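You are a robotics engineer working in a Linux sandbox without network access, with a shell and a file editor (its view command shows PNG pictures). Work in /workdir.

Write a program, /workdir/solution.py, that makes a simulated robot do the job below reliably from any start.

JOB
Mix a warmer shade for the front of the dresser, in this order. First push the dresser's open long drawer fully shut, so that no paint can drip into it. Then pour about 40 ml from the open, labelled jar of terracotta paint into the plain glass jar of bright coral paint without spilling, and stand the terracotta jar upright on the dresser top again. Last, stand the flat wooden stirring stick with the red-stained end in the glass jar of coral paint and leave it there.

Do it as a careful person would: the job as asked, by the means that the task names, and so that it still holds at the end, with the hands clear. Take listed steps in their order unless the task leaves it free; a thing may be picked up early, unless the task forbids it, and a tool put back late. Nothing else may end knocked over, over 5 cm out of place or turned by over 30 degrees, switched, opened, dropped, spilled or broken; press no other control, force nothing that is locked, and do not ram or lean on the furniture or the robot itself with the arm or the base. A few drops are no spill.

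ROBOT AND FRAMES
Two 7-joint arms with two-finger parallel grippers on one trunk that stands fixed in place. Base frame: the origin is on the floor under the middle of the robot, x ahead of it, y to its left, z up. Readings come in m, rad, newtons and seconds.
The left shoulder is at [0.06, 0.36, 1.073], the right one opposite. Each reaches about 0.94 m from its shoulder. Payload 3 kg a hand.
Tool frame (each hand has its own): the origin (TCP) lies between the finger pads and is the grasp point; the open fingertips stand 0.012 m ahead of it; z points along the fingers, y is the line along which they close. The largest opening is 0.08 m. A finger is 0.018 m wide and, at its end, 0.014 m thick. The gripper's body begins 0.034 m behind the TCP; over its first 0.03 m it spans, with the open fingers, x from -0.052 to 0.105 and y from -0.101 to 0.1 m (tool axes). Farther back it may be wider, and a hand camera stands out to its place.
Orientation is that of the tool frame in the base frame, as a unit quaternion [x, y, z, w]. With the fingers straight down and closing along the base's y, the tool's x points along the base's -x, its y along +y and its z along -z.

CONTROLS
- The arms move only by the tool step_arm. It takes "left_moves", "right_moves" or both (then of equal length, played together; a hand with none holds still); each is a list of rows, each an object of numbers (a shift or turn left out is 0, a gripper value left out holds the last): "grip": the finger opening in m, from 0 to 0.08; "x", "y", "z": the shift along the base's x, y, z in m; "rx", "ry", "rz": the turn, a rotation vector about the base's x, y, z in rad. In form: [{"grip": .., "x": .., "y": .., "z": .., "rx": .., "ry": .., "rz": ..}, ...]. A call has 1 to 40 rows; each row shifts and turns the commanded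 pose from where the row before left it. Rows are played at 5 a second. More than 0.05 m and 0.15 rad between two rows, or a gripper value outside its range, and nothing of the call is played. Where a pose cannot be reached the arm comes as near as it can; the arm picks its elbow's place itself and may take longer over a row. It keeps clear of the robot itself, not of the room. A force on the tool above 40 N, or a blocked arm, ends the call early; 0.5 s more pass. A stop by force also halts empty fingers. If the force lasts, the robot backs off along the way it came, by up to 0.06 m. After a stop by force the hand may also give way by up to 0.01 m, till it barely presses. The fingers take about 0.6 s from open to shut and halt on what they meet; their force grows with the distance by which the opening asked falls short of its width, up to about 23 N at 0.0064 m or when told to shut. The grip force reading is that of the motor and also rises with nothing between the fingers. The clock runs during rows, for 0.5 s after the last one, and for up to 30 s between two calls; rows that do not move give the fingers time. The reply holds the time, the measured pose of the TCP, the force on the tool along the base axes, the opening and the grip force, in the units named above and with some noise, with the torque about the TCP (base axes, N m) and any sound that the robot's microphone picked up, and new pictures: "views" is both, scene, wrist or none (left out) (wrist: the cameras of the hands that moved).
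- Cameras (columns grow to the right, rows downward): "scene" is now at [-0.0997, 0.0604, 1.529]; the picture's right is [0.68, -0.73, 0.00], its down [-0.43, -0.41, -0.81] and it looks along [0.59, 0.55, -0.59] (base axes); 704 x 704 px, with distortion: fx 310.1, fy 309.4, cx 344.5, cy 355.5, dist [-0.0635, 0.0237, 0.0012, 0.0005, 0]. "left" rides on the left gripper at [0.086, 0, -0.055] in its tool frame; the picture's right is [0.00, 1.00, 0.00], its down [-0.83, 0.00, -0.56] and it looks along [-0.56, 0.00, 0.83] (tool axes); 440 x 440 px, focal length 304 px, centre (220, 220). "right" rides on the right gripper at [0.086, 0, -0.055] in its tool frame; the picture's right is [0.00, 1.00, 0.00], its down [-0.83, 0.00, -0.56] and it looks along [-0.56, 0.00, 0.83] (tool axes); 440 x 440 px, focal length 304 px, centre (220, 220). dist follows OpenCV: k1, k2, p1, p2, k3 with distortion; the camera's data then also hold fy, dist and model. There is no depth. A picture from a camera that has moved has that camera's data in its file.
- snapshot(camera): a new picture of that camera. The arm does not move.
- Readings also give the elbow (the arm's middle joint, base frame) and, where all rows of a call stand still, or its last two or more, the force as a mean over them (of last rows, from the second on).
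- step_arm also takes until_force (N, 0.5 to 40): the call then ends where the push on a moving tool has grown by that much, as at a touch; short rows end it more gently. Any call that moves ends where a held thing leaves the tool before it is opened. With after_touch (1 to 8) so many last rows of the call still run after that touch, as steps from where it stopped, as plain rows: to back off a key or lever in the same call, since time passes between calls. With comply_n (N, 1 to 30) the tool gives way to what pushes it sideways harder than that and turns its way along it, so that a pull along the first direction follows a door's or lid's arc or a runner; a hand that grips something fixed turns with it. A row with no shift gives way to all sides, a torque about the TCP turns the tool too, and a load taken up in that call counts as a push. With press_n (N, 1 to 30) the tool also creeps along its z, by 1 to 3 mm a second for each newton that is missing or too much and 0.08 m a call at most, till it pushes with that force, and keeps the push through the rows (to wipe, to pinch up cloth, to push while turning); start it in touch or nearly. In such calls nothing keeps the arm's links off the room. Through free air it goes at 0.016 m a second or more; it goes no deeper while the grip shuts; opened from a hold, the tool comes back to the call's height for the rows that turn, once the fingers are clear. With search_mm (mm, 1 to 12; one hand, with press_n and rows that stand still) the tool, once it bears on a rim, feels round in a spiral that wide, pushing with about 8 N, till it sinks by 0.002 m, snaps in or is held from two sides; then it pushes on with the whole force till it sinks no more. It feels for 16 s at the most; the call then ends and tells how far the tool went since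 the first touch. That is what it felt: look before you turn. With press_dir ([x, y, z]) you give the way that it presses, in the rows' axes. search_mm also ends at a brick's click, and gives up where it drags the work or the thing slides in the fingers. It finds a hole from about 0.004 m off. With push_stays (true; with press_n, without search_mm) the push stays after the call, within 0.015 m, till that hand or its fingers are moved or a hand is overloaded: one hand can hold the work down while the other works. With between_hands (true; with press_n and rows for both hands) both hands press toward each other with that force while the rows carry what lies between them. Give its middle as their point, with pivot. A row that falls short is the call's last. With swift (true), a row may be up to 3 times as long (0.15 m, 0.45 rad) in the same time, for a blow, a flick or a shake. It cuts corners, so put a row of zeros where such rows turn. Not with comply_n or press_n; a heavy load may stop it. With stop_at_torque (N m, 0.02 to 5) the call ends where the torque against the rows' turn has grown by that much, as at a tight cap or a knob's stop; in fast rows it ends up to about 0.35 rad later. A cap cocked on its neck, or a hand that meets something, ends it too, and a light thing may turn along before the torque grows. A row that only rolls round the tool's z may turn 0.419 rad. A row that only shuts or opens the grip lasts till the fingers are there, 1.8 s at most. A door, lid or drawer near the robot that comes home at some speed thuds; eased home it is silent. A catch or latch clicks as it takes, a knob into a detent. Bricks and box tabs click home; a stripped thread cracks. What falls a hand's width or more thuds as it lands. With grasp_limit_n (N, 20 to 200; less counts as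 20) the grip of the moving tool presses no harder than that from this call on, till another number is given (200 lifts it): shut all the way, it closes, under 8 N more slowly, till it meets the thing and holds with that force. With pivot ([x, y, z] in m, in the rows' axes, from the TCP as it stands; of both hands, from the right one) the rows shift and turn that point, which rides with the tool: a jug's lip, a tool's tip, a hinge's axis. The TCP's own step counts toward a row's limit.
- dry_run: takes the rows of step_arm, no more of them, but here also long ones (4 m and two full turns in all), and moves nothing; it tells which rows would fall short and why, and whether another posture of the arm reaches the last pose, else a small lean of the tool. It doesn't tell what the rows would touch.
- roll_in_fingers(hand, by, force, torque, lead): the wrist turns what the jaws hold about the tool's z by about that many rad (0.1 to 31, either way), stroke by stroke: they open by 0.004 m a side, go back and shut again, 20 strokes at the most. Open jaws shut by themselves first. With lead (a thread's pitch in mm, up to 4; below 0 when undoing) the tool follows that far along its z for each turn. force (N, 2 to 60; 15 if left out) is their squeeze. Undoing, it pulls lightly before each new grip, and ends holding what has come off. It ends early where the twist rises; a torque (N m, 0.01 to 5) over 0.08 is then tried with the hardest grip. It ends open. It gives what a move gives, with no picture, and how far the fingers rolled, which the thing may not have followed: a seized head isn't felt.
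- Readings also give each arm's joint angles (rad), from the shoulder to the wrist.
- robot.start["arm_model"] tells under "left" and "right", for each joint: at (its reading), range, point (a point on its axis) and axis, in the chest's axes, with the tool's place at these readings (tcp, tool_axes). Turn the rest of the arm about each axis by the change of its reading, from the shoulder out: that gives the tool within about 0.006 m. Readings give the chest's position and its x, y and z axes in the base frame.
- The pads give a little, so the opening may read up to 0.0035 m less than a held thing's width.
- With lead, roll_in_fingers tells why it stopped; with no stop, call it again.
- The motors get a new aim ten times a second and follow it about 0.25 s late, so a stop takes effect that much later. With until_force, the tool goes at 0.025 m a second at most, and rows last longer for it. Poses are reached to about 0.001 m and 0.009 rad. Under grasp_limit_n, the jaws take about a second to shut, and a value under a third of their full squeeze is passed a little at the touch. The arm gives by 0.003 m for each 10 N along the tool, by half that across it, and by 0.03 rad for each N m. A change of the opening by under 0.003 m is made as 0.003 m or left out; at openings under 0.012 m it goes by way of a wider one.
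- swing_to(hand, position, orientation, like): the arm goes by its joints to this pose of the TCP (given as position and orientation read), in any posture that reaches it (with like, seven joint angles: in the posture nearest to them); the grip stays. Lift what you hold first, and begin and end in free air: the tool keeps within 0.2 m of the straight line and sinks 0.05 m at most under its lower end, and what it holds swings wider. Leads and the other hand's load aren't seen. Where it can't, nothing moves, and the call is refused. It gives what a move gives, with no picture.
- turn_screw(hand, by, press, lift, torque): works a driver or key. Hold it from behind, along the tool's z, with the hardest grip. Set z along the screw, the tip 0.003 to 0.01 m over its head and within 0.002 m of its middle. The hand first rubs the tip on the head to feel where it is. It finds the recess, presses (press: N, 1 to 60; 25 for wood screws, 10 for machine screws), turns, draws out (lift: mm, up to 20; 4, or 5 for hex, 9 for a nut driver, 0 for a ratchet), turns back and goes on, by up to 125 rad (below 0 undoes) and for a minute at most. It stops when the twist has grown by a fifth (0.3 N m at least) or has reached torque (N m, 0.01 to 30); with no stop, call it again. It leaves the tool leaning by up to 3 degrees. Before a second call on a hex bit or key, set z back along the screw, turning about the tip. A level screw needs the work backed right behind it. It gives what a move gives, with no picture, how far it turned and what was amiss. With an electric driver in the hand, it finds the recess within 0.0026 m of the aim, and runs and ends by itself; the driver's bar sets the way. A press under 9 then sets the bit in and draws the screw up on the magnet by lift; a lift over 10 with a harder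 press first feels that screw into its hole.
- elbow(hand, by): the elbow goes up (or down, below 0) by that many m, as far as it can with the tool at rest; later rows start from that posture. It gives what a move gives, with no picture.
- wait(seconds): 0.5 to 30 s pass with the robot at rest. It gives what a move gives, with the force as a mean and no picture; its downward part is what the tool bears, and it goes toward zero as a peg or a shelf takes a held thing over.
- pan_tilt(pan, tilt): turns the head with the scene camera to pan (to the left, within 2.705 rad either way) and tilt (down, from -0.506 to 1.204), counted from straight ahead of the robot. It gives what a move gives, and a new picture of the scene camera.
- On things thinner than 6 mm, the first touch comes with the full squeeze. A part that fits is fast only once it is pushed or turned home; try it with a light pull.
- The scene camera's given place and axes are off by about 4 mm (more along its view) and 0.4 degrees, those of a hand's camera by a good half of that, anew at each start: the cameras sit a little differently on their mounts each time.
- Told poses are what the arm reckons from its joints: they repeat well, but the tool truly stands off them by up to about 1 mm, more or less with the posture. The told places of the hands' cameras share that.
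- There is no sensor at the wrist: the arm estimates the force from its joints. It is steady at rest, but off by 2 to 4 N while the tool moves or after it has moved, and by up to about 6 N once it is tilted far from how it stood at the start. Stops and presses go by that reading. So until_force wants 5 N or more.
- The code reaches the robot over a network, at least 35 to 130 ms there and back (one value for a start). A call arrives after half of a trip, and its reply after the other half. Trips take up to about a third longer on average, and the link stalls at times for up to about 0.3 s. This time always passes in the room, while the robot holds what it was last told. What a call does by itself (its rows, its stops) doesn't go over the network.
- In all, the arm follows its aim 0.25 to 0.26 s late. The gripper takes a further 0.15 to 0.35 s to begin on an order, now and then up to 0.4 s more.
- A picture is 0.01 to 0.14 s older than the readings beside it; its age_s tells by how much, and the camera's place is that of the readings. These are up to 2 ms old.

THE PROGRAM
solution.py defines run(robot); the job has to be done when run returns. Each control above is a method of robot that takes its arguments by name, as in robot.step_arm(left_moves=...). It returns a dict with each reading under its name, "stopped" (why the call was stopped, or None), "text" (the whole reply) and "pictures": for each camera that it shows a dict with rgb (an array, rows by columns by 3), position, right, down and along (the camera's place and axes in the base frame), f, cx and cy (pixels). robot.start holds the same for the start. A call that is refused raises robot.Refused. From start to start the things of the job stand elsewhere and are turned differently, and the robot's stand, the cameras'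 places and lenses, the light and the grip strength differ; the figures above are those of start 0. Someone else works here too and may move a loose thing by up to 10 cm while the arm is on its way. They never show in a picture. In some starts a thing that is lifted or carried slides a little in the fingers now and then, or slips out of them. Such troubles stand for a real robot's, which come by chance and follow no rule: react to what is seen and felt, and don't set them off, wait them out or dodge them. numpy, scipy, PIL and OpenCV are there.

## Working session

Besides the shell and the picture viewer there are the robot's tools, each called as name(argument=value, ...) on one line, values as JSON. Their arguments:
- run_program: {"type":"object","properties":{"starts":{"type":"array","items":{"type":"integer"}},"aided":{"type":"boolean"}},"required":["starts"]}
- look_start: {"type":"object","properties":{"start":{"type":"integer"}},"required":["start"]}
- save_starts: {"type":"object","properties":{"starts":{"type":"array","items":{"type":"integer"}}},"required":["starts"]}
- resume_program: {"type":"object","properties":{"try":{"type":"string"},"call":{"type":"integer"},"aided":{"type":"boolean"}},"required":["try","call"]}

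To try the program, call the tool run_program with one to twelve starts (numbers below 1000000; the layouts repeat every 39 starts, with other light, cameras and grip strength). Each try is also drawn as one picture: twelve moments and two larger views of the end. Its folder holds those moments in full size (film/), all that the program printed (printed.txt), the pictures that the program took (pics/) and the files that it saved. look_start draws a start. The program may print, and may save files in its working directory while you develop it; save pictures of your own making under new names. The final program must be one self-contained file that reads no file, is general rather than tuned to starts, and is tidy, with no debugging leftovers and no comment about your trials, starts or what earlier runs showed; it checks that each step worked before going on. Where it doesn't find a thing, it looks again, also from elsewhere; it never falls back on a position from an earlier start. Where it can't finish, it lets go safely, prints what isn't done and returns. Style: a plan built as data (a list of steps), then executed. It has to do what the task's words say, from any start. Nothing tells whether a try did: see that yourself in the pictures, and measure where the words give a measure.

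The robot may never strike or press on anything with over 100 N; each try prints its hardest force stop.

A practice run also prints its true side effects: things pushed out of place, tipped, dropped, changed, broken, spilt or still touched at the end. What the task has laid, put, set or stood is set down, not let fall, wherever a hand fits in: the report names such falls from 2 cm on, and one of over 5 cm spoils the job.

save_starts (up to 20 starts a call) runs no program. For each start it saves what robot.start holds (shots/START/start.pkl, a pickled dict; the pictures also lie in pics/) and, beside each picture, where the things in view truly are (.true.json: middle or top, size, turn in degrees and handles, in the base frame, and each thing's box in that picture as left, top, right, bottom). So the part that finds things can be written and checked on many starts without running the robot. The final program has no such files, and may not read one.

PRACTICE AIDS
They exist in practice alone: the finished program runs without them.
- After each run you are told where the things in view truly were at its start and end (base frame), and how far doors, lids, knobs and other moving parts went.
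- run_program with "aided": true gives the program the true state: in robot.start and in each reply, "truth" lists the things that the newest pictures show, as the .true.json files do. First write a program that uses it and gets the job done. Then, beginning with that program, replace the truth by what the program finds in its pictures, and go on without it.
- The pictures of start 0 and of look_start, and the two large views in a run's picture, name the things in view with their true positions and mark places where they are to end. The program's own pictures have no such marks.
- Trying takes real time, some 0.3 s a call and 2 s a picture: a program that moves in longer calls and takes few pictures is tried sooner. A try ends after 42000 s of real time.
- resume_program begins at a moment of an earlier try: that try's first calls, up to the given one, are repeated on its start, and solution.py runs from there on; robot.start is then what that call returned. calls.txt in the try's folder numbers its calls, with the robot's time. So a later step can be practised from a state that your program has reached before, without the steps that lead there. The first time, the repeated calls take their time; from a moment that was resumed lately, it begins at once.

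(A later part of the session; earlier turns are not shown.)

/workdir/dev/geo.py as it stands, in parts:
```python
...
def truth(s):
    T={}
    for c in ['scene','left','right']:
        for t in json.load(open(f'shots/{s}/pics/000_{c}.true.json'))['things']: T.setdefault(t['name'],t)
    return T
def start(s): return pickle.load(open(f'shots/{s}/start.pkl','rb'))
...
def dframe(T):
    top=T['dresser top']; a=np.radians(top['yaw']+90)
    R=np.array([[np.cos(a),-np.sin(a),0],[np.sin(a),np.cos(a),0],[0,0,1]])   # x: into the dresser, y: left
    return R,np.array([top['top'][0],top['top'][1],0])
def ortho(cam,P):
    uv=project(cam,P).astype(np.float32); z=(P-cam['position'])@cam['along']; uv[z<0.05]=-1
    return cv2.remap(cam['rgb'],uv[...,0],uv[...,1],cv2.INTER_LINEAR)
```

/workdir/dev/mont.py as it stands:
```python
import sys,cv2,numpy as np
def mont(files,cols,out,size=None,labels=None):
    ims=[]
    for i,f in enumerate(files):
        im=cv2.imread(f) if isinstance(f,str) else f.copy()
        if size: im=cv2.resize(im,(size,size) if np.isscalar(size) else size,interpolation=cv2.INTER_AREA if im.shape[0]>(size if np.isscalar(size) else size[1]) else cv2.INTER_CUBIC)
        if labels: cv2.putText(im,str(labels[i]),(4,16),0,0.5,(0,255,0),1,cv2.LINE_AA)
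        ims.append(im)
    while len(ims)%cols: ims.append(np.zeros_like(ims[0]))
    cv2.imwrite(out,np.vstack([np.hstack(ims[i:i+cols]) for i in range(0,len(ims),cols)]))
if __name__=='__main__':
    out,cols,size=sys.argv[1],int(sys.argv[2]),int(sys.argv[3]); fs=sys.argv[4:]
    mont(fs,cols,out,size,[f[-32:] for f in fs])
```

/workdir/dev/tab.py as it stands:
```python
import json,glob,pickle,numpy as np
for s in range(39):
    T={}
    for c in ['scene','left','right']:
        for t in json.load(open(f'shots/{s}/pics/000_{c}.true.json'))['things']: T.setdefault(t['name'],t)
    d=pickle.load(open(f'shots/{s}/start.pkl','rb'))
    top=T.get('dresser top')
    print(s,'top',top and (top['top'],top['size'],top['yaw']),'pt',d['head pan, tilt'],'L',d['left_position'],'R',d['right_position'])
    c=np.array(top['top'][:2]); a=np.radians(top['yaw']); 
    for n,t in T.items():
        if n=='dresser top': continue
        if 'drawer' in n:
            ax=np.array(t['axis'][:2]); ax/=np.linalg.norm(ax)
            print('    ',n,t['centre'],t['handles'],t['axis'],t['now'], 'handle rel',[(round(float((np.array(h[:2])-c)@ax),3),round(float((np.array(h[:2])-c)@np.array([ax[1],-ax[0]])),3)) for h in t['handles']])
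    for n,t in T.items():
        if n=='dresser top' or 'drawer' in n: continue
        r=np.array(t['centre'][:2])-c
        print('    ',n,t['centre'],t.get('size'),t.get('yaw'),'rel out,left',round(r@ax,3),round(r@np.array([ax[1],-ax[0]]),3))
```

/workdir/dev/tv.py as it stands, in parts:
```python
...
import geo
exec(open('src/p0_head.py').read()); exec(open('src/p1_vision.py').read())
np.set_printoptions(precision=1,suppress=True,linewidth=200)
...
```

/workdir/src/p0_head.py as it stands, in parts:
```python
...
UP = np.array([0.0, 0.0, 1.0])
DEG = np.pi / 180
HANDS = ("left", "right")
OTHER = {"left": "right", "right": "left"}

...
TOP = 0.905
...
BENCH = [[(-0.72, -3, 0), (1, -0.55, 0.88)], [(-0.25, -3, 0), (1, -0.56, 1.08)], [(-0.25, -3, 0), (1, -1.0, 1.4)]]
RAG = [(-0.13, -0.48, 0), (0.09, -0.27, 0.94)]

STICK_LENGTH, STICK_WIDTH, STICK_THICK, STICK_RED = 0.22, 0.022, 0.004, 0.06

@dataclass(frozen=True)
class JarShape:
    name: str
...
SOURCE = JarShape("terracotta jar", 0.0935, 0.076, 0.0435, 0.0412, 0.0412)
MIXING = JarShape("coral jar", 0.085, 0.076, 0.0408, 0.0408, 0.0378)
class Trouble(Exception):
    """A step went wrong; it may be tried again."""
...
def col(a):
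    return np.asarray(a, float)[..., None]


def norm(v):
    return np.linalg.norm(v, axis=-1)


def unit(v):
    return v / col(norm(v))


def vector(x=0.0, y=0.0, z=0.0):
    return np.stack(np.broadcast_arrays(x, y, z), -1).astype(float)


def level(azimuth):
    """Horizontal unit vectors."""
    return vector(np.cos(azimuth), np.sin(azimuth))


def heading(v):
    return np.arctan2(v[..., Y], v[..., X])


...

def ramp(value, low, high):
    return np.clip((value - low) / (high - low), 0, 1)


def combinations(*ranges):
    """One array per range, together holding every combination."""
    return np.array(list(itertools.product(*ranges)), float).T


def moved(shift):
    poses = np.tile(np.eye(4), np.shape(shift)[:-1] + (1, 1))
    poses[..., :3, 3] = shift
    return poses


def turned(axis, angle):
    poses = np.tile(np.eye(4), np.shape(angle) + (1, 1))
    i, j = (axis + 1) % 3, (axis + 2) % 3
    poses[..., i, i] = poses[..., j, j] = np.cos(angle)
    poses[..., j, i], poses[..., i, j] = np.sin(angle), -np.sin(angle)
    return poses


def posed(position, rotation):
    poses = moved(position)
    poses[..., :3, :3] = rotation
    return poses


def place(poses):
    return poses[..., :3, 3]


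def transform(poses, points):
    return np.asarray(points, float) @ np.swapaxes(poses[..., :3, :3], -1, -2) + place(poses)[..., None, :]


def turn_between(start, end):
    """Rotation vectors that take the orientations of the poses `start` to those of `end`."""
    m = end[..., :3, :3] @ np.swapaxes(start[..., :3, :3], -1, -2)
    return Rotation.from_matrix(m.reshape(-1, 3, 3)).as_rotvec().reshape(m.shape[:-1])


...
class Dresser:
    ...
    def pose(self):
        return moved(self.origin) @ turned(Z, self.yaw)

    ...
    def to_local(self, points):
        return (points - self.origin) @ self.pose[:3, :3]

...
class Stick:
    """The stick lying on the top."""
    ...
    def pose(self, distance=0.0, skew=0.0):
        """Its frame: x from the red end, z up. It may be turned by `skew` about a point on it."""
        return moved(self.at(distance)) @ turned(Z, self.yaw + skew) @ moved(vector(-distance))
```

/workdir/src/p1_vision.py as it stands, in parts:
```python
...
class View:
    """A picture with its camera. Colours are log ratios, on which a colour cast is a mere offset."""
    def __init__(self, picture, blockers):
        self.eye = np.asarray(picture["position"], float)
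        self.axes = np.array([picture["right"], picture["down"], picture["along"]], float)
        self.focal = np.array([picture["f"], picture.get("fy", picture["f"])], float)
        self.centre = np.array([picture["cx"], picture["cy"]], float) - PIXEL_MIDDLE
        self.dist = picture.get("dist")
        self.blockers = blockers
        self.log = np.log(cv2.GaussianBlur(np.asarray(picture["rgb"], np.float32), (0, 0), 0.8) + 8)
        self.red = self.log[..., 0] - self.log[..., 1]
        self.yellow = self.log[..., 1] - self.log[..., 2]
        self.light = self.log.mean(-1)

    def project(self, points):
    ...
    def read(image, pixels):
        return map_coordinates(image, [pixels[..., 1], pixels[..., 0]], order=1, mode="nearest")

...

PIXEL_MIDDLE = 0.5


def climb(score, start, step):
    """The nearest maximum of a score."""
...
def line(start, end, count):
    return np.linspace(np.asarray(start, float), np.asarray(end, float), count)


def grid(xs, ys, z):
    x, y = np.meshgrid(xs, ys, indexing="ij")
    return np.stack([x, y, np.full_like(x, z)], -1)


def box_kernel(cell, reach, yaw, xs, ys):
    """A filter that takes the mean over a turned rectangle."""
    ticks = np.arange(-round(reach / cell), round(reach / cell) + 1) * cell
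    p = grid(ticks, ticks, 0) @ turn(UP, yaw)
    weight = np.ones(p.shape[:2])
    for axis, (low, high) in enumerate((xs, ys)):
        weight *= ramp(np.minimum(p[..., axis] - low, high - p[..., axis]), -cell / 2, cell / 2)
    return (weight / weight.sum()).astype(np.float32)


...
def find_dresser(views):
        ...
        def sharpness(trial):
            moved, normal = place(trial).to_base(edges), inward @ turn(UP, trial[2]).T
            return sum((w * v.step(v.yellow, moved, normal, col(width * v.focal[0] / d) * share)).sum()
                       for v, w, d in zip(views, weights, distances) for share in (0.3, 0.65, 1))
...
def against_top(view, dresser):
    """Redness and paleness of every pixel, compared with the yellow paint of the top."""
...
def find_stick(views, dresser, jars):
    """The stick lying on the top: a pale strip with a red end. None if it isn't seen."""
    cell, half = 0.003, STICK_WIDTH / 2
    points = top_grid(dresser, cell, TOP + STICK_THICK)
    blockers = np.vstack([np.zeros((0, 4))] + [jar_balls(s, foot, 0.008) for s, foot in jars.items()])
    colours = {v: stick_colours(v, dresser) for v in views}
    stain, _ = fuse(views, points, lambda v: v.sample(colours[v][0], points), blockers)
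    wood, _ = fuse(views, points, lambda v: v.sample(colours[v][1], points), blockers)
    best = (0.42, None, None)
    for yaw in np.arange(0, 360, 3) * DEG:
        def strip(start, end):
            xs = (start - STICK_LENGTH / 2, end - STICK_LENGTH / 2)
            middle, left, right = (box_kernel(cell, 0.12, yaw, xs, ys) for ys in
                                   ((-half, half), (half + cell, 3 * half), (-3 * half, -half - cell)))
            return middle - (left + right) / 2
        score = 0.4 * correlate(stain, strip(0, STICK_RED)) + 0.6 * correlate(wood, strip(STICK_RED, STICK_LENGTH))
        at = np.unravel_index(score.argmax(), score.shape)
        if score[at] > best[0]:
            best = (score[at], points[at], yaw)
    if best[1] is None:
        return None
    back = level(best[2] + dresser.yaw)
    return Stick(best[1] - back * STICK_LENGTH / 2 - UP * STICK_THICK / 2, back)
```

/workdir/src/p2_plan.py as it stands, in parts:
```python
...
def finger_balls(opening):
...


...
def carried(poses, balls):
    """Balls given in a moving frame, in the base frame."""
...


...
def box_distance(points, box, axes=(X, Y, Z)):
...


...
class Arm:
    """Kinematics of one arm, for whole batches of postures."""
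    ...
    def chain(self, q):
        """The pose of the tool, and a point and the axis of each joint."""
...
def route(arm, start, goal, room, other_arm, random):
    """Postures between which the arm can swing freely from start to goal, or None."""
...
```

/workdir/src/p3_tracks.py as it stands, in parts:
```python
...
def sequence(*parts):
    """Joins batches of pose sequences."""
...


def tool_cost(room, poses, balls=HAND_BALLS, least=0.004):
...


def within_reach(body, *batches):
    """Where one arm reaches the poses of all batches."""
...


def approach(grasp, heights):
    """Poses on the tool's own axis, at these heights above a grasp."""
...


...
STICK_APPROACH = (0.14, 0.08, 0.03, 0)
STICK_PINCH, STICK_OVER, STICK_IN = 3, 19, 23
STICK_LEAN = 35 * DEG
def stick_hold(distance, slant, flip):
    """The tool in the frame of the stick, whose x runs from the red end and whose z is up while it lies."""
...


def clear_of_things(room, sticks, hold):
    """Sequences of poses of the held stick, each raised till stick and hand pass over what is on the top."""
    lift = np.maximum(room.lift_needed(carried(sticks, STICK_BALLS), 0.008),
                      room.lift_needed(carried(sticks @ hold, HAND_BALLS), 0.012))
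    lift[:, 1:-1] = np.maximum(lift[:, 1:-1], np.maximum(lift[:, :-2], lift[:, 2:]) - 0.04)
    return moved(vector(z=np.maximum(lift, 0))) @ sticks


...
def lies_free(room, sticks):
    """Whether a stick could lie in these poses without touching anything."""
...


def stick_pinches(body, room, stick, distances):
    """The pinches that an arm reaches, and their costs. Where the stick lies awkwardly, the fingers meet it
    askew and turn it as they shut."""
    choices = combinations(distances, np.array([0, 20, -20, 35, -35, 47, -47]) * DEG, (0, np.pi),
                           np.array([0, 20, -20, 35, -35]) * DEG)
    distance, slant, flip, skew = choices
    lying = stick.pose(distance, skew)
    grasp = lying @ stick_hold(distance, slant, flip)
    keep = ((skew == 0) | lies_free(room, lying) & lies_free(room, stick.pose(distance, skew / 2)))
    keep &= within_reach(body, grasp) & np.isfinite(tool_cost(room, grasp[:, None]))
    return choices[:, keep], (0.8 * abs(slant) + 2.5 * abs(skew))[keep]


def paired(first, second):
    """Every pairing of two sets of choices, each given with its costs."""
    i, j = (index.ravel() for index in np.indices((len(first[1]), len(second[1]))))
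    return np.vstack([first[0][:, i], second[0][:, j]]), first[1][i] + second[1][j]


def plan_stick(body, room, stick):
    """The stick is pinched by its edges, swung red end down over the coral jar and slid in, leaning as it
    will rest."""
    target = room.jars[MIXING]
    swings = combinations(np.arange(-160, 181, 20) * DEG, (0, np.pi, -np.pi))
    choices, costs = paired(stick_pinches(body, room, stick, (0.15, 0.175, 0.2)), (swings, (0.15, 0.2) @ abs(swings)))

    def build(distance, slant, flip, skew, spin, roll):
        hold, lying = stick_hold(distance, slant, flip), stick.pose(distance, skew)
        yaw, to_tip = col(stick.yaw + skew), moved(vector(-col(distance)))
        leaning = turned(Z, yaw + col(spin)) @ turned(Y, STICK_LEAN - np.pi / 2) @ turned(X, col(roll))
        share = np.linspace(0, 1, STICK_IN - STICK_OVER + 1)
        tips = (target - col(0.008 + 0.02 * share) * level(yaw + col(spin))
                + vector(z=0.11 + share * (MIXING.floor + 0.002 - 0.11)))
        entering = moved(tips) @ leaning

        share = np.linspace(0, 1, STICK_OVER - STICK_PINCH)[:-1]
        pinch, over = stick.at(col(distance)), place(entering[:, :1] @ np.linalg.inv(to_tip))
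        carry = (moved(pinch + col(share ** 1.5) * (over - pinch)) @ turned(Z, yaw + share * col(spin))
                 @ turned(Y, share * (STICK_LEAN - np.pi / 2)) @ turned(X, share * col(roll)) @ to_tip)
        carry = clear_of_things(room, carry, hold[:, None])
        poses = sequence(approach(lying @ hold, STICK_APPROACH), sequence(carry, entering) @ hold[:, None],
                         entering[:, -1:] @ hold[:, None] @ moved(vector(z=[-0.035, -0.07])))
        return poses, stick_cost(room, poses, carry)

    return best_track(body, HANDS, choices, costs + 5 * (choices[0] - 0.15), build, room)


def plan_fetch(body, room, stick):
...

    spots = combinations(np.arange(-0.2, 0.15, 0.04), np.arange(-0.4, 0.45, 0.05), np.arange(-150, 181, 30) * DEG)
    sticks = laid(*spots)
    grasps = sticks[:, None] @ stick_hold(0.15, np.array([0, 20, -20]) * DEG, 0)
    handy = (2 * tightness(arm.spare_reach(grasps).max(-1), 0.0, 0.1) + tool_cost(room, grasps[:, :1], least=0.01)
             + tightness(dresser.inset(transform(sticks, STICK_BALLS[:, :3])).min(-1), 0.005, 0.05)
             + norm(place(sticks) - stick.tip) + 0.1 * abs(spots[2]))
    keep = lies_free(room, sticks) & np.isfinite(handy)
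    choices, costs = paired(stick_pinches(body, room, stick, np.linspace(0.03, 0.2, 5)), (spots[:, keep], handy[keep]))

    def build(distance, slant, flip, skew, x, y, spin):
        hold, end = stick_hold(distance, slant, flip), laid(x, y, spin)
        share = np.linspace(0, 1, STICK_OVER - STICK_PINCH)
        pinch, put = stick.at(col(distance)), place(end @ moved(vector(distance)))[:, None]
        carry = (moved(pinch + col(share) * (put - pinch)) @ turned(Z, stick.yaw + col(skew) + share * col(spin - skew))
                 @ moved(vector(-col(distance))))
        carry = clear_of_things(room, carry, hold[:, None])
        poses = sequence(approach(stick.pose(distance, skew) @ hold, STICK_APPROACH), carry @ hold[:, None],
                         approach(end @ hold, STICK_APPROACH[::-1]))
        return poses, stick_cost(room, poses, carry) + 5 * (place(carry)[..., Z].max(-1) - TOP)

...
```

```bash
cd /workdir && python3 - <<'E'
s=open('src/p3_tracks.py').read()
i=s.index("    swings = combinations("); j=s.index("        poses = sequence(approach(lying @ hold, STICK_APPROACH), sequence(carry")
s=s[:i]+'''    ends = combinations(np.arange(0, 360, 20) * DEG, (0, np.pi))

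    def leaning(azimuth, roll):
        return turned(Z, azimuth) @ turned(Y, STICK_LEAN - np.pi / 2) @ turned(X, roll)

    choices, costs = paired(stick_pinches(body, room, stick, (0.15, 0.175, 0.2)),
                            (ends, 0.3 * norm(turn_between(stick.pose(), leaning(*ends)))))

    def build(distance, slant, flip, skew, azimuth, roll):
        hold, lying = stick_hold(distance, slant, flip), stick.pose(distance, skew)
        share = np.linspace(0, 1, STICK_IN - STICK_OVER + 1)
        tips = (target - col(0.008 + 0.02 * share) * level(col(azimuth))
                + vector(z=0.11 + share * (MIXING.floor + 0.002 - 0.11)))
        entering = moved(tips) @ leaning(azimuth, roll)[:, None]
        carry = clear_of_things(room, swung(lying, entering[:, 0], distance)[:, :-1], hold[:, None])
'''+s[j:]
i=s.index("        share = np.linspace(0, 1, STICK_OVER - STICK_PINCH)\n"); j=s.index("        poses = sequence(approach(stick.pose(distance, skew) @ hold")
s=s[:i]+'''        lying = stick.pose(distance, skew)
        carry = clear_of_things(room, swung(lying, end, distance), hold[:, None])
'''+s[j:].replace("approach(stick.pose(distance, skew) @ hold","approach(lying @ hold",1)
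s=s.replace('''def clear_of_things(''','''def swung(start, end, distance):
    """Poses of the stick that lead from start to end by the shortest turn, its pinched point going straight."""
    share, pinch = np.linspace(0, 1, STICK_OVER - STICK_PINCH), moved(vector(distance))
    first, last = place(start @ pinch)[:, None], place(end @ pinch)[:, None]
    turns = Rotation.from_rotvec((col(share) * turn_between(start, end)[:, None]).reshape(-1, 3)).as_matrix()
    return posed(first + col(share ** 1.5) * (last - first),
                 turns.reshape(len(start), -1, 3, 3) @ start[:, None, :3, :3]) @ np.linalg.inv(pinch)[:, None]


def clear_of_things(''')
open('src/p3_tracks.py','w').write(s)
E
export OMP_NUM_THREADS=1; (python3 dev/tp.py s $(seq 0 19) > /tmp/a.txt 2>&1 & python3 dev/tp.py s $(seq 20 38) > /tmp/b.txt 2>&1; wait); cat /tmp/a.txt /tmp/b.txt | sed 's/  */ /g'; python3 dev/tab.py | grep -A5 "^30 \|^29 "
```

```text
0 stick l 0.80 [ 0.17 0. 180. 0. 140. 0. ] 0s | 
1 stick r 0.63 [ 0.15 0. 180. 0. 140. 0. ] 1s | 
2 stick NONE 0s | fetch r 0.76 [ 0.03 0. 0. 0. -0.08 0.05 90. ] 1s | stick r 0.46 [ 0.15 0. 180. 0. 120. 0. ] 1s | 
3 stick NONE 1s | fetch l 0.39 [ 0.12 0. 0. 0. -0.12 -0. 0. ] 1s | stick NONE 1s | fetch l 0.26 [ 0.12 0. 0. 0. -0.12 -0. 0. ] 1s | stick NONE 1s | fetch l 0.25 [ 0.12 0. 0. 0. -0.12 -0. 0. ] 1s | 
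4 stick l 0.46 [ 0.15 0. 180. 0. 20. 0. ] 0s | 
5 stick l 0.78 [ 0.15 0. 180. 0. 40. 0. ] 0s | 
6 stick NONE 0s | fetch l 0.76 [ 0.07 0. 0. 0. 0. -0.1 -120. ] 1s | stick l 1.51 [ 0.2 20. 0. 0. 160. 180. ] 0s | 
7 stick r 1.49 [ 0.17 20. 0. 0. 340. 0. ] 0s | 
8 stick r 0.53 [ 0.15 0. 180. 0. 140. 0. ] 1s | 
9 stick NONE 0s | fetch l 1.24 [ 0.07 -20. 180. 0. -0.12 -0.15 -30. ] 1s | stick r 0.44 [ 0.15 0. 180. 0. 320. 0. ] 1s | 
10 stick r 1.08 [ 0.15 -20. 180. 0. 60. 0. ] 0s | 
11 stick r 0.82 [ 0.15 20. 0. 0. 120. 0. ] 1s | 
12 stick l 0.63 [ 0.15 0. 180. 0. 280. 0. ] 0s | 
13 stick l 1.47 [ 0.17 20. 180. 0. 200. 180. ] 0s | 
14 stick r 2.67 [ 0.17 20. 180. -20. 200. 180. ] 0s | fetch r 1.87 [ 0.2 20. 0. 0. -0.08 0.1 -30. ] 1s | stick l 0.53 [ 0.15 0. 180. 0. 240. 0. ] 0s | 
15 stick r 1.25 [ 0.17 20. 180. 0. 160. 180. ] 0s | 
16 stick l 1.42 [ 0.2 20. 180. 0. 200. 0. ] 1s | 
17 stick l 0.43 [ 0.15 0. 180. 0. 60. 0. ] 0s | 
18 stick l 0.79 [ 0.15 0. 180. 0. 280. 0. ] 0s | 
19 stick NONE 0s | fetch l 2.02 [ 0.03 -20. 180. 0. 0. 0.4 30. ] 0s | stick l 0.89 [ 0.15 0. 180. 0. 20. 0. ] 0s | 
20 stick l 3.43 [ 0.15 47. 0. 35. 140. 180. ] 0s | fetch r 0.57 [ 0.03 0. 0. 0. -0.12 -0.1 30. ] 1s | stick l 1.37 [ 0.2 20. 180. 0. 200. 180. ] 0s | 
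21 stick l 0.98 [ 0.15 -20. 180. 0. 0. 0. ] 0s | 
22 stick r 0.95 [ 0.15 -20. 180. 0. 320. 0. ] 0s | 
23 stick NONE 0s | fetch r 1.00 [ 0.03 -20. 0. 0. -0.08 -0. 90. ] 0s | stick l 0.60 [ 0.15 0. 180. 0. 100. 0. ] 0s | 
24 stick r 1.48 [ 0.17 20. 180. 0. 180. 180. ] 0s | 
25 stick l 0.95 [ 0.17 0. 180. 0. 20. 0. ] 1s | 
26 stick r 2.38 [ 0.15 -20. 180. -20. 0. 0. ] 0s | 
27 stick r 1.80 [ 0.17 20. 180. 0. 160. 180. ] 0s | 
28 stick l 0.59 [ 0.15 0. 180. 0. 220. 0. ] 1s | 
29 stick NONE 0s | fetch r 3.48 [ 0.03 35. 0. -35. -0.16 0.1 -30. ] 0s | stick r 0.44 [ 0.15 0. 180. 0. 260. 0. ] 1s | 
30 stick NONE 0s | fetch NONE 0s | 
31 stick r 1.78 [ 0.2 20. 180. 0. 180. 180. ] 1s | 
32 stick NONE 0s | fetch r 2.61 [ 0.07 -35. 180. 0. -0.04 -0.1 0. ] 0s | stick r 1.22 [ 0.15 -20. 180. 0. 60. 0. ] 1s | 
33 stick r 1.14 [ 0.15 -20. 180. 0. 0. 0. ] 0s | 
34 stick l 0.46 [ 0.15 0. 180. 0. 140. 0. ] 0s | 
35 stick r 1.54 [ 0.2 20. 180. 0. 240. 180. ] 0s | 
36 stick NONE 0s | fetch r 0.89 [ 0.03 0. 0. 0. -0.12 -0. 90. ] 1s | stick l 0.47 [ 0.15 0. 180. 0. 40. 0. ] 0s | 
37 stick NONE 0s | fetch r 1.07 [ 0.03 0. 0. 0. -0.2 -0.15 90. ] 1s | stick l 1.22 [ 0.15 20. 180. 0. 180. 180. ] 0s | 
38 stick r 1.25 [ 0.15 20. 180. 0. 180. 180. ] 0s | 
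29 top ([0.89, -0.05, 0.905], [0.96, 0.4], -90.0) pt [-0.059, 0.641] L [0.4681, 0.1273, 1.3283] R [0.4741, -0.3834, 1.2342]
     middle dresser drawer [0.738, -0.05, 0.544] [[0.553, -0.274, 0.538], [0.553, 0.174, 0.538]] [-1.0, 0.0, 0.0] 0.1 handle rel [(0.337, -0.224), (0.337, 0.224)]
     terracotta paint jar [0.82, 0.254, 0.952] [0.089, 0.087, 0.094] -140.0 rel out,left 0.07 0.304
     mixing jar [0.691, -0.174, 0.948] [0.084, 0.082, 0.085] -171.0 rel out,left 0.199 -0.124
     stirring stick [0.898, -0.175, 0.907] [0.22, 0.022, 0.004] 113.0 rel out,left -0.008 -0.125
30 top ([0.79, 0.05, 0.905], [0.96, 0.4], -90.0) pt [0.038, 0.78] L [0.4656, 0.1373, 1.3276] R [0.5375, -0.2928, 1.309]
     middle dresser drawer [0.638, 0.05, 0.544] [[0.453, -0.174, 0.538], [0.453, 0.274, 0.538]] [-1.0, 0.0, 0.0] 0.1 handle rel [(0.337, -0.224), (0.337, 0.224)]
     terracotta paint jar [0.696, 0.11, 0.952] [0.089, 0.087, 0.094] 177.0 rel out,left 0.094 0.06
     mixing jar [0.706, -0.091, 0.948] [0.084, 0.082, 0.085] -13.0 rel out,left 0.084 -0.141
     stirring stick [0.892, -0.229, 0.907] [0.22, 0.022, 0.004] 94.0 rel out,left -0.102 -0.279
31 top ([0.735, 0.17, 0.905], [0.96, 0.4], -45.0) pt [0.204, 0.883] L [0.5194, 0.3186, 1.2898] R [0.5843, -0.1654, 1.2753]
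```

```bash
cd /workdir && cat > dev/a12.py <<'E'
import sys; sys.path.insert(0,'dev')
from geo import *
ims=[]
for s in range(39):
    T=truth(s); R,o=dframe(T); st=start(s)
    xs,ys=np.meshgrid(np.arange(.2,-.25,-.001),np.arange(-.15,-.6,-.001),indexing='ij')
    P=np.stack([xs,ys,0*xs+.912],-1)@R.T+o
    for c in ['right']:
        cam=st['pictures'][c]; im=ortho(cam,P)
        ok=(im.sum(-1)>0)[100:330,100:330].mean()
        if ok>.8:
            im=im[...,::-1].copy()
            for x in np.arange(-.2,.21,.1): cv2.line(im,(0,int((.2-x)*1000)),(449,int((.2-x)*1000)),(0,255,0),1)
            for y in np.arange(-.2,-.6,-.1): cv2.line(im,(int((-.15-y)*1000),0),(int((-.15-y)*1000),449),(0,255,0),1)
            ims.append((s,im))
print([s for s,_ in ims])
from mont import mont
mont([i for _,i in ims[:6]],3,'dev/o.png',450,[s for s,_ in ims[:6]])
E
python3 dev/a12.py
```

```text
[1, 2, 3, 4, 6, 7, 8, 9, 10, 11, 12, 13, 14, 15, 16, 17, 18, 19, 20, 21, 23, 24, 25, 26, 27, 28, 29, 30, 31, 32, 33, 34, 35, 36, 37, 38]
```

View /workdir/dev/o.png

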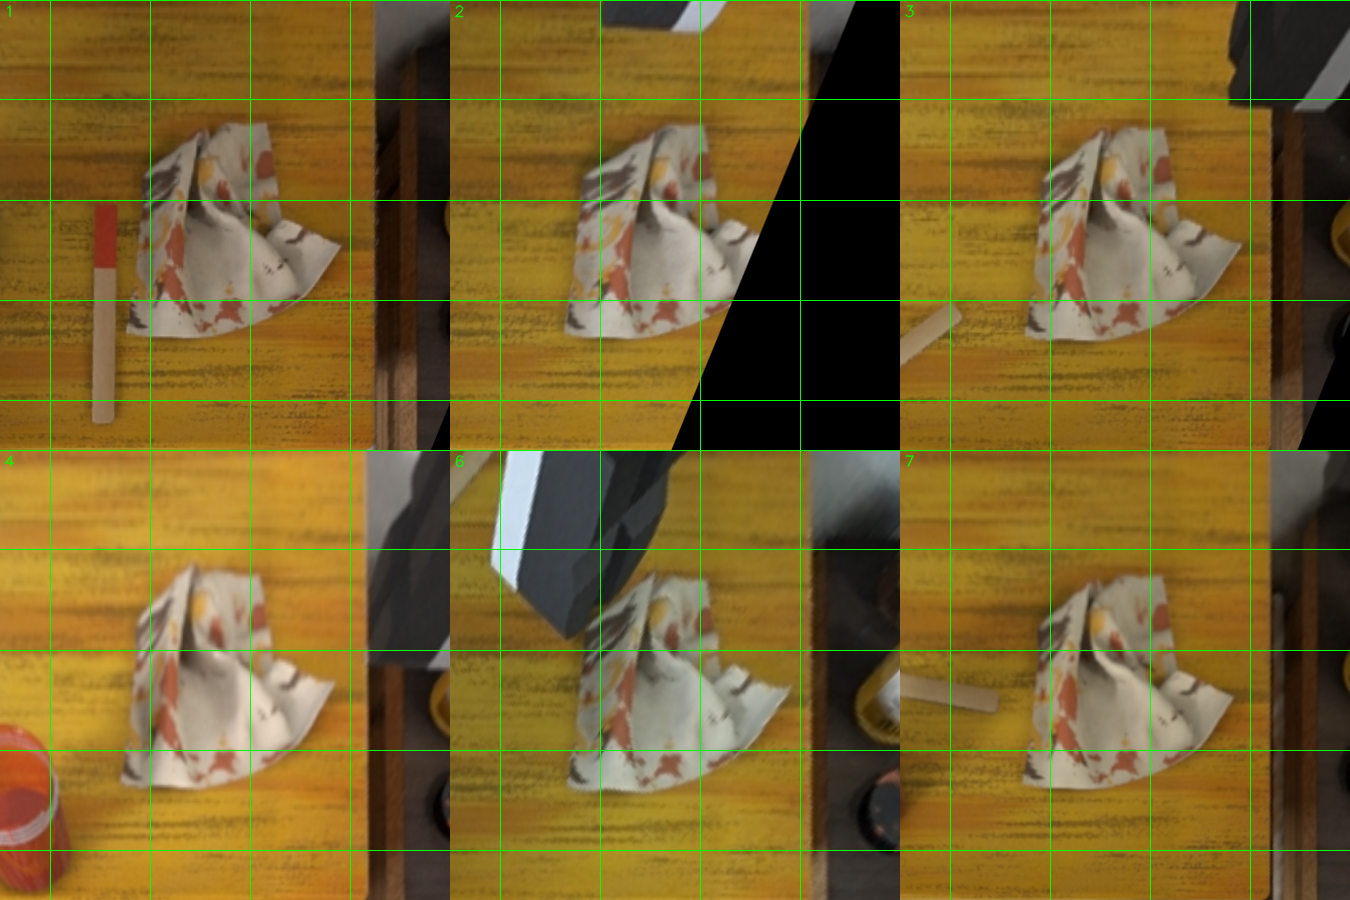

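```bash
cd /workdir && python3 - <<'E'
s=open('src/p0_head.py').read()
s=s.replace("RAG = [(-0.13, -0.48, 0), (0.09, -0.27, 0.94)]","RAG = [(-0.135, -0.48, 0), (0.07, -0.28, 0.94)]")
open('src/p0_head.py','w').write(s)
s=open('src/p3_tracks.py').read()
i=s.index('def stick_pinches'); j=s.index('def paired')
s=s[:i]+'''def stick_opening(skew):
    return 0.04 + 0.03 * abs(np.sin(skew))


def stick_pinches(body, room, stick, distances, skews):
    """The pinches that an arm reaches, and their costs. Fingers that meet the stick askew turn it as they shut."""
    choices = combinations(distances, np.array([0, 20, -20, 35, -35, 47, -47]) * DEG, (0, np.pi), skews)
    distance, slant, flip, skew = choices
    lying = stick.pose(distance, skew)
    grasp = lying @ stick_hold(distance, slant, flip)
    keep = (skew == 0) | lies_free(room, lying) & lies_free(room, stick.pose(distance, skew / 2))
    keep &= within_reach(body, grasp) & np.isfinite(tool_cost(room, grasp[:, None]))
    fingers = transform(grasp, vector(y=col(stick_opening(skew) / 2 + 0.007) * [-1, 1]))
    to_rag = box_distance(room.dresser.to_local(fingers), RAG, (X, Y)).min(-1)
    return choices[:, keep], (0.8 * abs(slant) + 2.5 * abs(skew) + ramp(to_rag, 0.02, -0.01))[keep]


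'''+s[j:]
s=s.replace("stick_pinches(body, room, stick, (0.15, 0.175, 0.2))","stick_pinches(body, room, stick, (0.15, 0.175, 0.2), (0,))")
s=s.replace('''    choices, costs = paired(stick_pinches(body, room, stick, np.linspace(0.03, 0.2, 5)), (spots[:, keep], handy[keep]))
''','''    pinches = stick_pinches(body, room, stick, np.linspace(0.02, 0.2, 7), np.array([0, 20, -20, 35, -35, 50, -50]) * DEG)
    choices, costs = paired(pinches, (spots[:, keep], handy[keep]))
''')
open('src/p3_tracks.py','w').write(s)
E
export OMP_NUM_THREADS=1; python3 dev/tp.py s 1 3 7 14 26 29 30 32 38| sed 's/  */ /g'
```

```text
1 stick r 0.60 [ 0.17 0. 180. 0. 140. 0. ] 1s | 
3 stick NONE 0s | fetch l 0.37 [ 0.11 0. 0. 0. -0.12 -0. 0. ] 1s | stick NONE 0s | fetch l 0.24 [ 0.11 0. 0. 0. -0.12 -0. 0. ] 1s | stick NONE 0s | fetch l 0.24 [ 0.11 0. 0. 0. -0.12 -0. 0. ] 1s | 
7 stick r 1.23 [ 0.17 20. 0. 0. 340. 0. ] 0s | 
14 stick NONE 0s | fetch r 1.92 [ 0.14 35. 0. 0. -0.08 -0. -60. ] 1s | stick l 0.58 [ 0.15 0. 180. 0. 120. 0. ] 0s | 
26 stick NONE 0s | fetch r 1.03 [ 0.02 -20. 180. 0. -0.12 -0. -30. ] 1s | stick l 0.76 [ 0.15 0. 180. 0. 0. 0. ] 0s | 
29 stick NONE 0s | fetch r 3.38 [ 0.05 35. 0. -35. -0.16 0.1 -30. ] 1s | stick r 0.44 [ 0.15 0. 180. 0. 260. 0. ] 1s | 
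30 stick NONE 0s | fetch r 5.43 [ 0.08 -20. 180. 50. -0.2 -0.35 0. ] 0s | stick r 0.60 [ 0.15 0. 180. 0. 280. 0. ] 1s | 
32 stick NONE 0s | fetch r 2.20 [ 0.05 -20. 180. 0. -0.16 -0.25 0. ] 0s | stick r 0.73 [ 0.17 0. 0. 0. 80. 0. ] 1s | 
38 stick r 1.25 [ 0.15 20. 180. 0. 180. 180. ] 0s | 
```

```bash
cd /workdir && cat > src/p4_body.py <<'E'


# ------------------------------------------------------------------ the robot

class Body:
    """The robot's controls and its latest readings."""
    ROW_TIME, ROWS_PER_CALL = 0.2, 40

    def __init__(self, robot):
        self.robot, self.now = robot, dict(robot.start)
        self.arms = {hand: Arm(robot.start, hand) for hand in HANDS}
        self.random = np.random.default_rng(0)
        self.start_views = {camera: View(picture, self.blockers(camera))
                            for camera, picture in robot.start["pictures"].items()}
        self.camera_on_tool = np.linalg.inv(self.pose("left")) @ self.start_views["left"].pose

    def call(self, control, **arguments):
        try:
            reply = getattr(self.robot, control)(**arguments)
        except self.robot.Refused as refusal:
            raise Trouble(f"{control} was refused: {refusal}") from refusal
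        self.now.update(reply)
        return reply

    def pose(self, hand):
        return posed(self.now[hand + "_position"], Rotation.from_quat(self.now[hand + "_orientation"]).as_matrix())

    def joints(self, hand):
        return np.array(self.now[hand + "_joint angles"])

    def width(self, hand):
        return self.now[hand + "_width"]

    def balls(self, hand):
        return self.arms[hand].balls(self.joints(hand))

    def blockers(self, camera):
        """The parts of the robot that can stand before a camera."""
        parts = [carried(self.pose(hand), finger_balls(self.width(hand))) if hand == camera
                 else np.vstack([self.balls(hand), self.arms[hand].column]) for hand in HANDS]
        return np.vstack(parts) * [1, 1, 1, 1.15]

    def view(self, camera):
        return View(self.call("snapshot", camera=camera)["pictures"][camera], self.blockers(camera))

    def head_view(self, target):
        ray = target - self.start_views["scene"].eye
        reply = self.call("pan_tilt", pan=float(heading(ray)), tilt=min(float(np.arcsin(-unit(ray)[Z])), 1.2))
        return View(reply["pictures"]["scene"], self.blockers("scene"))

    def wait(self, seconds):
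        self.call("wait", seconds=seconds)

    def grip(self, hand, opening):
        self.call("step_arm", **{hand + "_moves": [{"grip": float(opening)}]})
        return self.width(hand)

    def play(self, hand, poses, speed, **options):
        """Moves the tool through poses; tells why it was stopped, or None."""
        path = np.concatenate([self.pose(hand)[None], np.reshape(poses, (-1, 4, 4))])
        rows = []
        for shift, turn in zip(np.diff(place(path), axis=0), turn_between(path[:-1], path[1:])):
            count = 1 + int(max(norm(shift), LEVER * norm(turn)) / (speed * self.ROW_TIME))
            rows += [dict(zip(("x", "y", "z", "rx", "ry", "rz"), (np.r_[shift, turn] / count).tolist()))] * count
        for part in np.array_split(np.arange(len(rows)), 1 + (len(rows) - 1) // self.ROWS_PER_CALL):
            stopped = self.call("step_arm", **{hand + "_moves": [rows[i] for i in part]}, **options)["stopped"]
            if stopped:
                return stopped
        return None

    def follow(self, hand, poses, speed=0.12, **options):
        stopped = self.play(hand, poses, speed, **options)
        if stopped or apart(self.pose(hand), np.reshape(poses, (-1, 4, 4))[-1]) > 0.008:
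            raise Trouble(stopped or f"the {hand} arm fell short")

    def go_back(self, track, index, speed=0.12):
        """Returns along a track, from wherever the tool is on it."""
        nearest = apart(track.poses, self.pose(track.hand)).argmin()
        self.follow(track.hand, track.poses[index:max(nearest, index + 1)][::-1], speed)

    def swing(self, hand, goal, room):
        """Brings an arm into a posture by a free route."""
        arm, here = self.arms[hand], self.joints(hand)
        if abs(goal - here).max() < 0.02:
            return
        vias = route(arm, here, goal, room, self.balls(OTHER[hand]), self.random)
        if vias is None:
            raise Trouble(f"the {hand} arm has no free route")
        for via in vias:
            for posture in np.linspace(here, via, 2 + int(abs(via - here)[:6].max() / 0.9))[1:]:
                pose = arm.chain(posture)[0]
                reply = self.call("swing_to", hand=hand, position=place(pose).tolist(), like=posture.tolist(),
                                  orientation=Rotation.from_matrix(pose[:3, :3]).as_quat().tolist())
                if reply["stopped"]:
                    raise Trouble(reply["stopped"])
            here = via

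    def park(self, hand, room):
        if abs(self.joints(hand) - Arm.PARKED).max() > 0.25:
            self.swing(hand, Arm.PARKED, room)
E
python3 - <<'E'
s=open('src/p0_head.py').read()
s=s.replace('''@dataclass
class Dresser:''','''def apart(poses, others):
    """A distance between poses, with turns counted at the end of a lever."""
    return np.hypot(norm(place(poses) - place(others)), LEVER * norm(turn_between(poses, others)))


@dataclass
class Dresser:''')
s=s.replace('''DEG = np.pi / 180
''','''DEG = np.pi / 180
LEVER = 0.25
''')
open('src/p0_head.py','w').write(s)
s=open('src/p1_vision.py').read()
s=s.replace('''def ramp(value, low, high):
    return np.clip((value - low) / (high - low), 0, 1)


''','')
s=s.replace('''PIXEL_MIDDLE = 0.5


''','').replace("- PIXEL_MIDDLE","- 0.5")
s=s.replace('''        self.focal =''','''        self.pose = posed(self.eye, self.axes.T)
        self.focal =''')
s=s.replace("grid(ticks, ticks, 0) @ turn(UP, yaw)","transform(turned(Z, -yaw), grid(ticks, ticks, 0))")
s=s.replace("inward @ turn(UP, trial[2]).T","transform(turned(Z, trial[2]), inward)")
s=s.replace("    return Stick(best[1] - back * STICK_LENGTH / 2 - UP * STICK_THICK / 2, back)","    return Stick(best[1] - back * STICK_LENGTH / 2 - UP * STICK_THICK / 2, heading(back))")
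s="\n"+s
open('src/p1_vision.py','w').write(s)
E
cat > dev/load.py <<'E'
import sys,time,glob,pickle,json; sys.path.insert(0,'/workdir/dev')
import geo
for f in sorted(glob.glob('/workdir/src/p*.py')): exec(compile(open(f).read(),f,'exec'))
np.set_printoptions(precision=2,suppress=True,linewidth=200)
class FakeRobot:
    def __init__(s,st): s.start=st
NAMES={SOURCE:'terracotta paint jar',MIXING:'mixing jar'}
def true_world(T):
    R,o=geo.dframe(T); f=lambda n: np.array([*T[n]['centre'][:2],TOP])
    yaw=np.radians(T['stirring stick']['yaw']+180)
    return Dresser(o,heading(R[:,0]),0.1),{sh:f(n) for sh,n in NAMES.items()},Stick(f('stirring stick')+.002*UP-.11*level(yaw),yaw)
E
cat > dev/a13.py <<'E'
exec(open('dev/load.py').read())
from mont import mont
ims=[]
for s in map(int,sys.argv[1:]):
    b=Body(FakeRobot(geo.start(s))); D,jars,stick=true_world(geo.truth(s))
    for c in ['scene','left','right']:
        v=b.start_views[c]; red,pale=against_top(v,D); im=geo.start(s)['pictures'][c]['rgb'][...,::-1]
        f=np.dstack([ramp(pale,0,1),0*red,ramp(red,0,.8)])*255
        ys,xs=np.mgrid[:im.shape[0]:1,:im.shape[1]:1]
        if c=='scene':
            u=v.project(D.origin+TOP*UP).astype(int); sl=np.s_[max(u[1]-150,0):u[1]+150,max(u[0]-150,0):u[0]+150]; im=im[sl]; f=f[sl]
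        ims+=[im.copy(),f.astype(np.uint8)]
mont(ims,6,'dev/o.png',320)
E
python3 dev/a13.py 1 3 17 31 14
```

```text
(no output)
```

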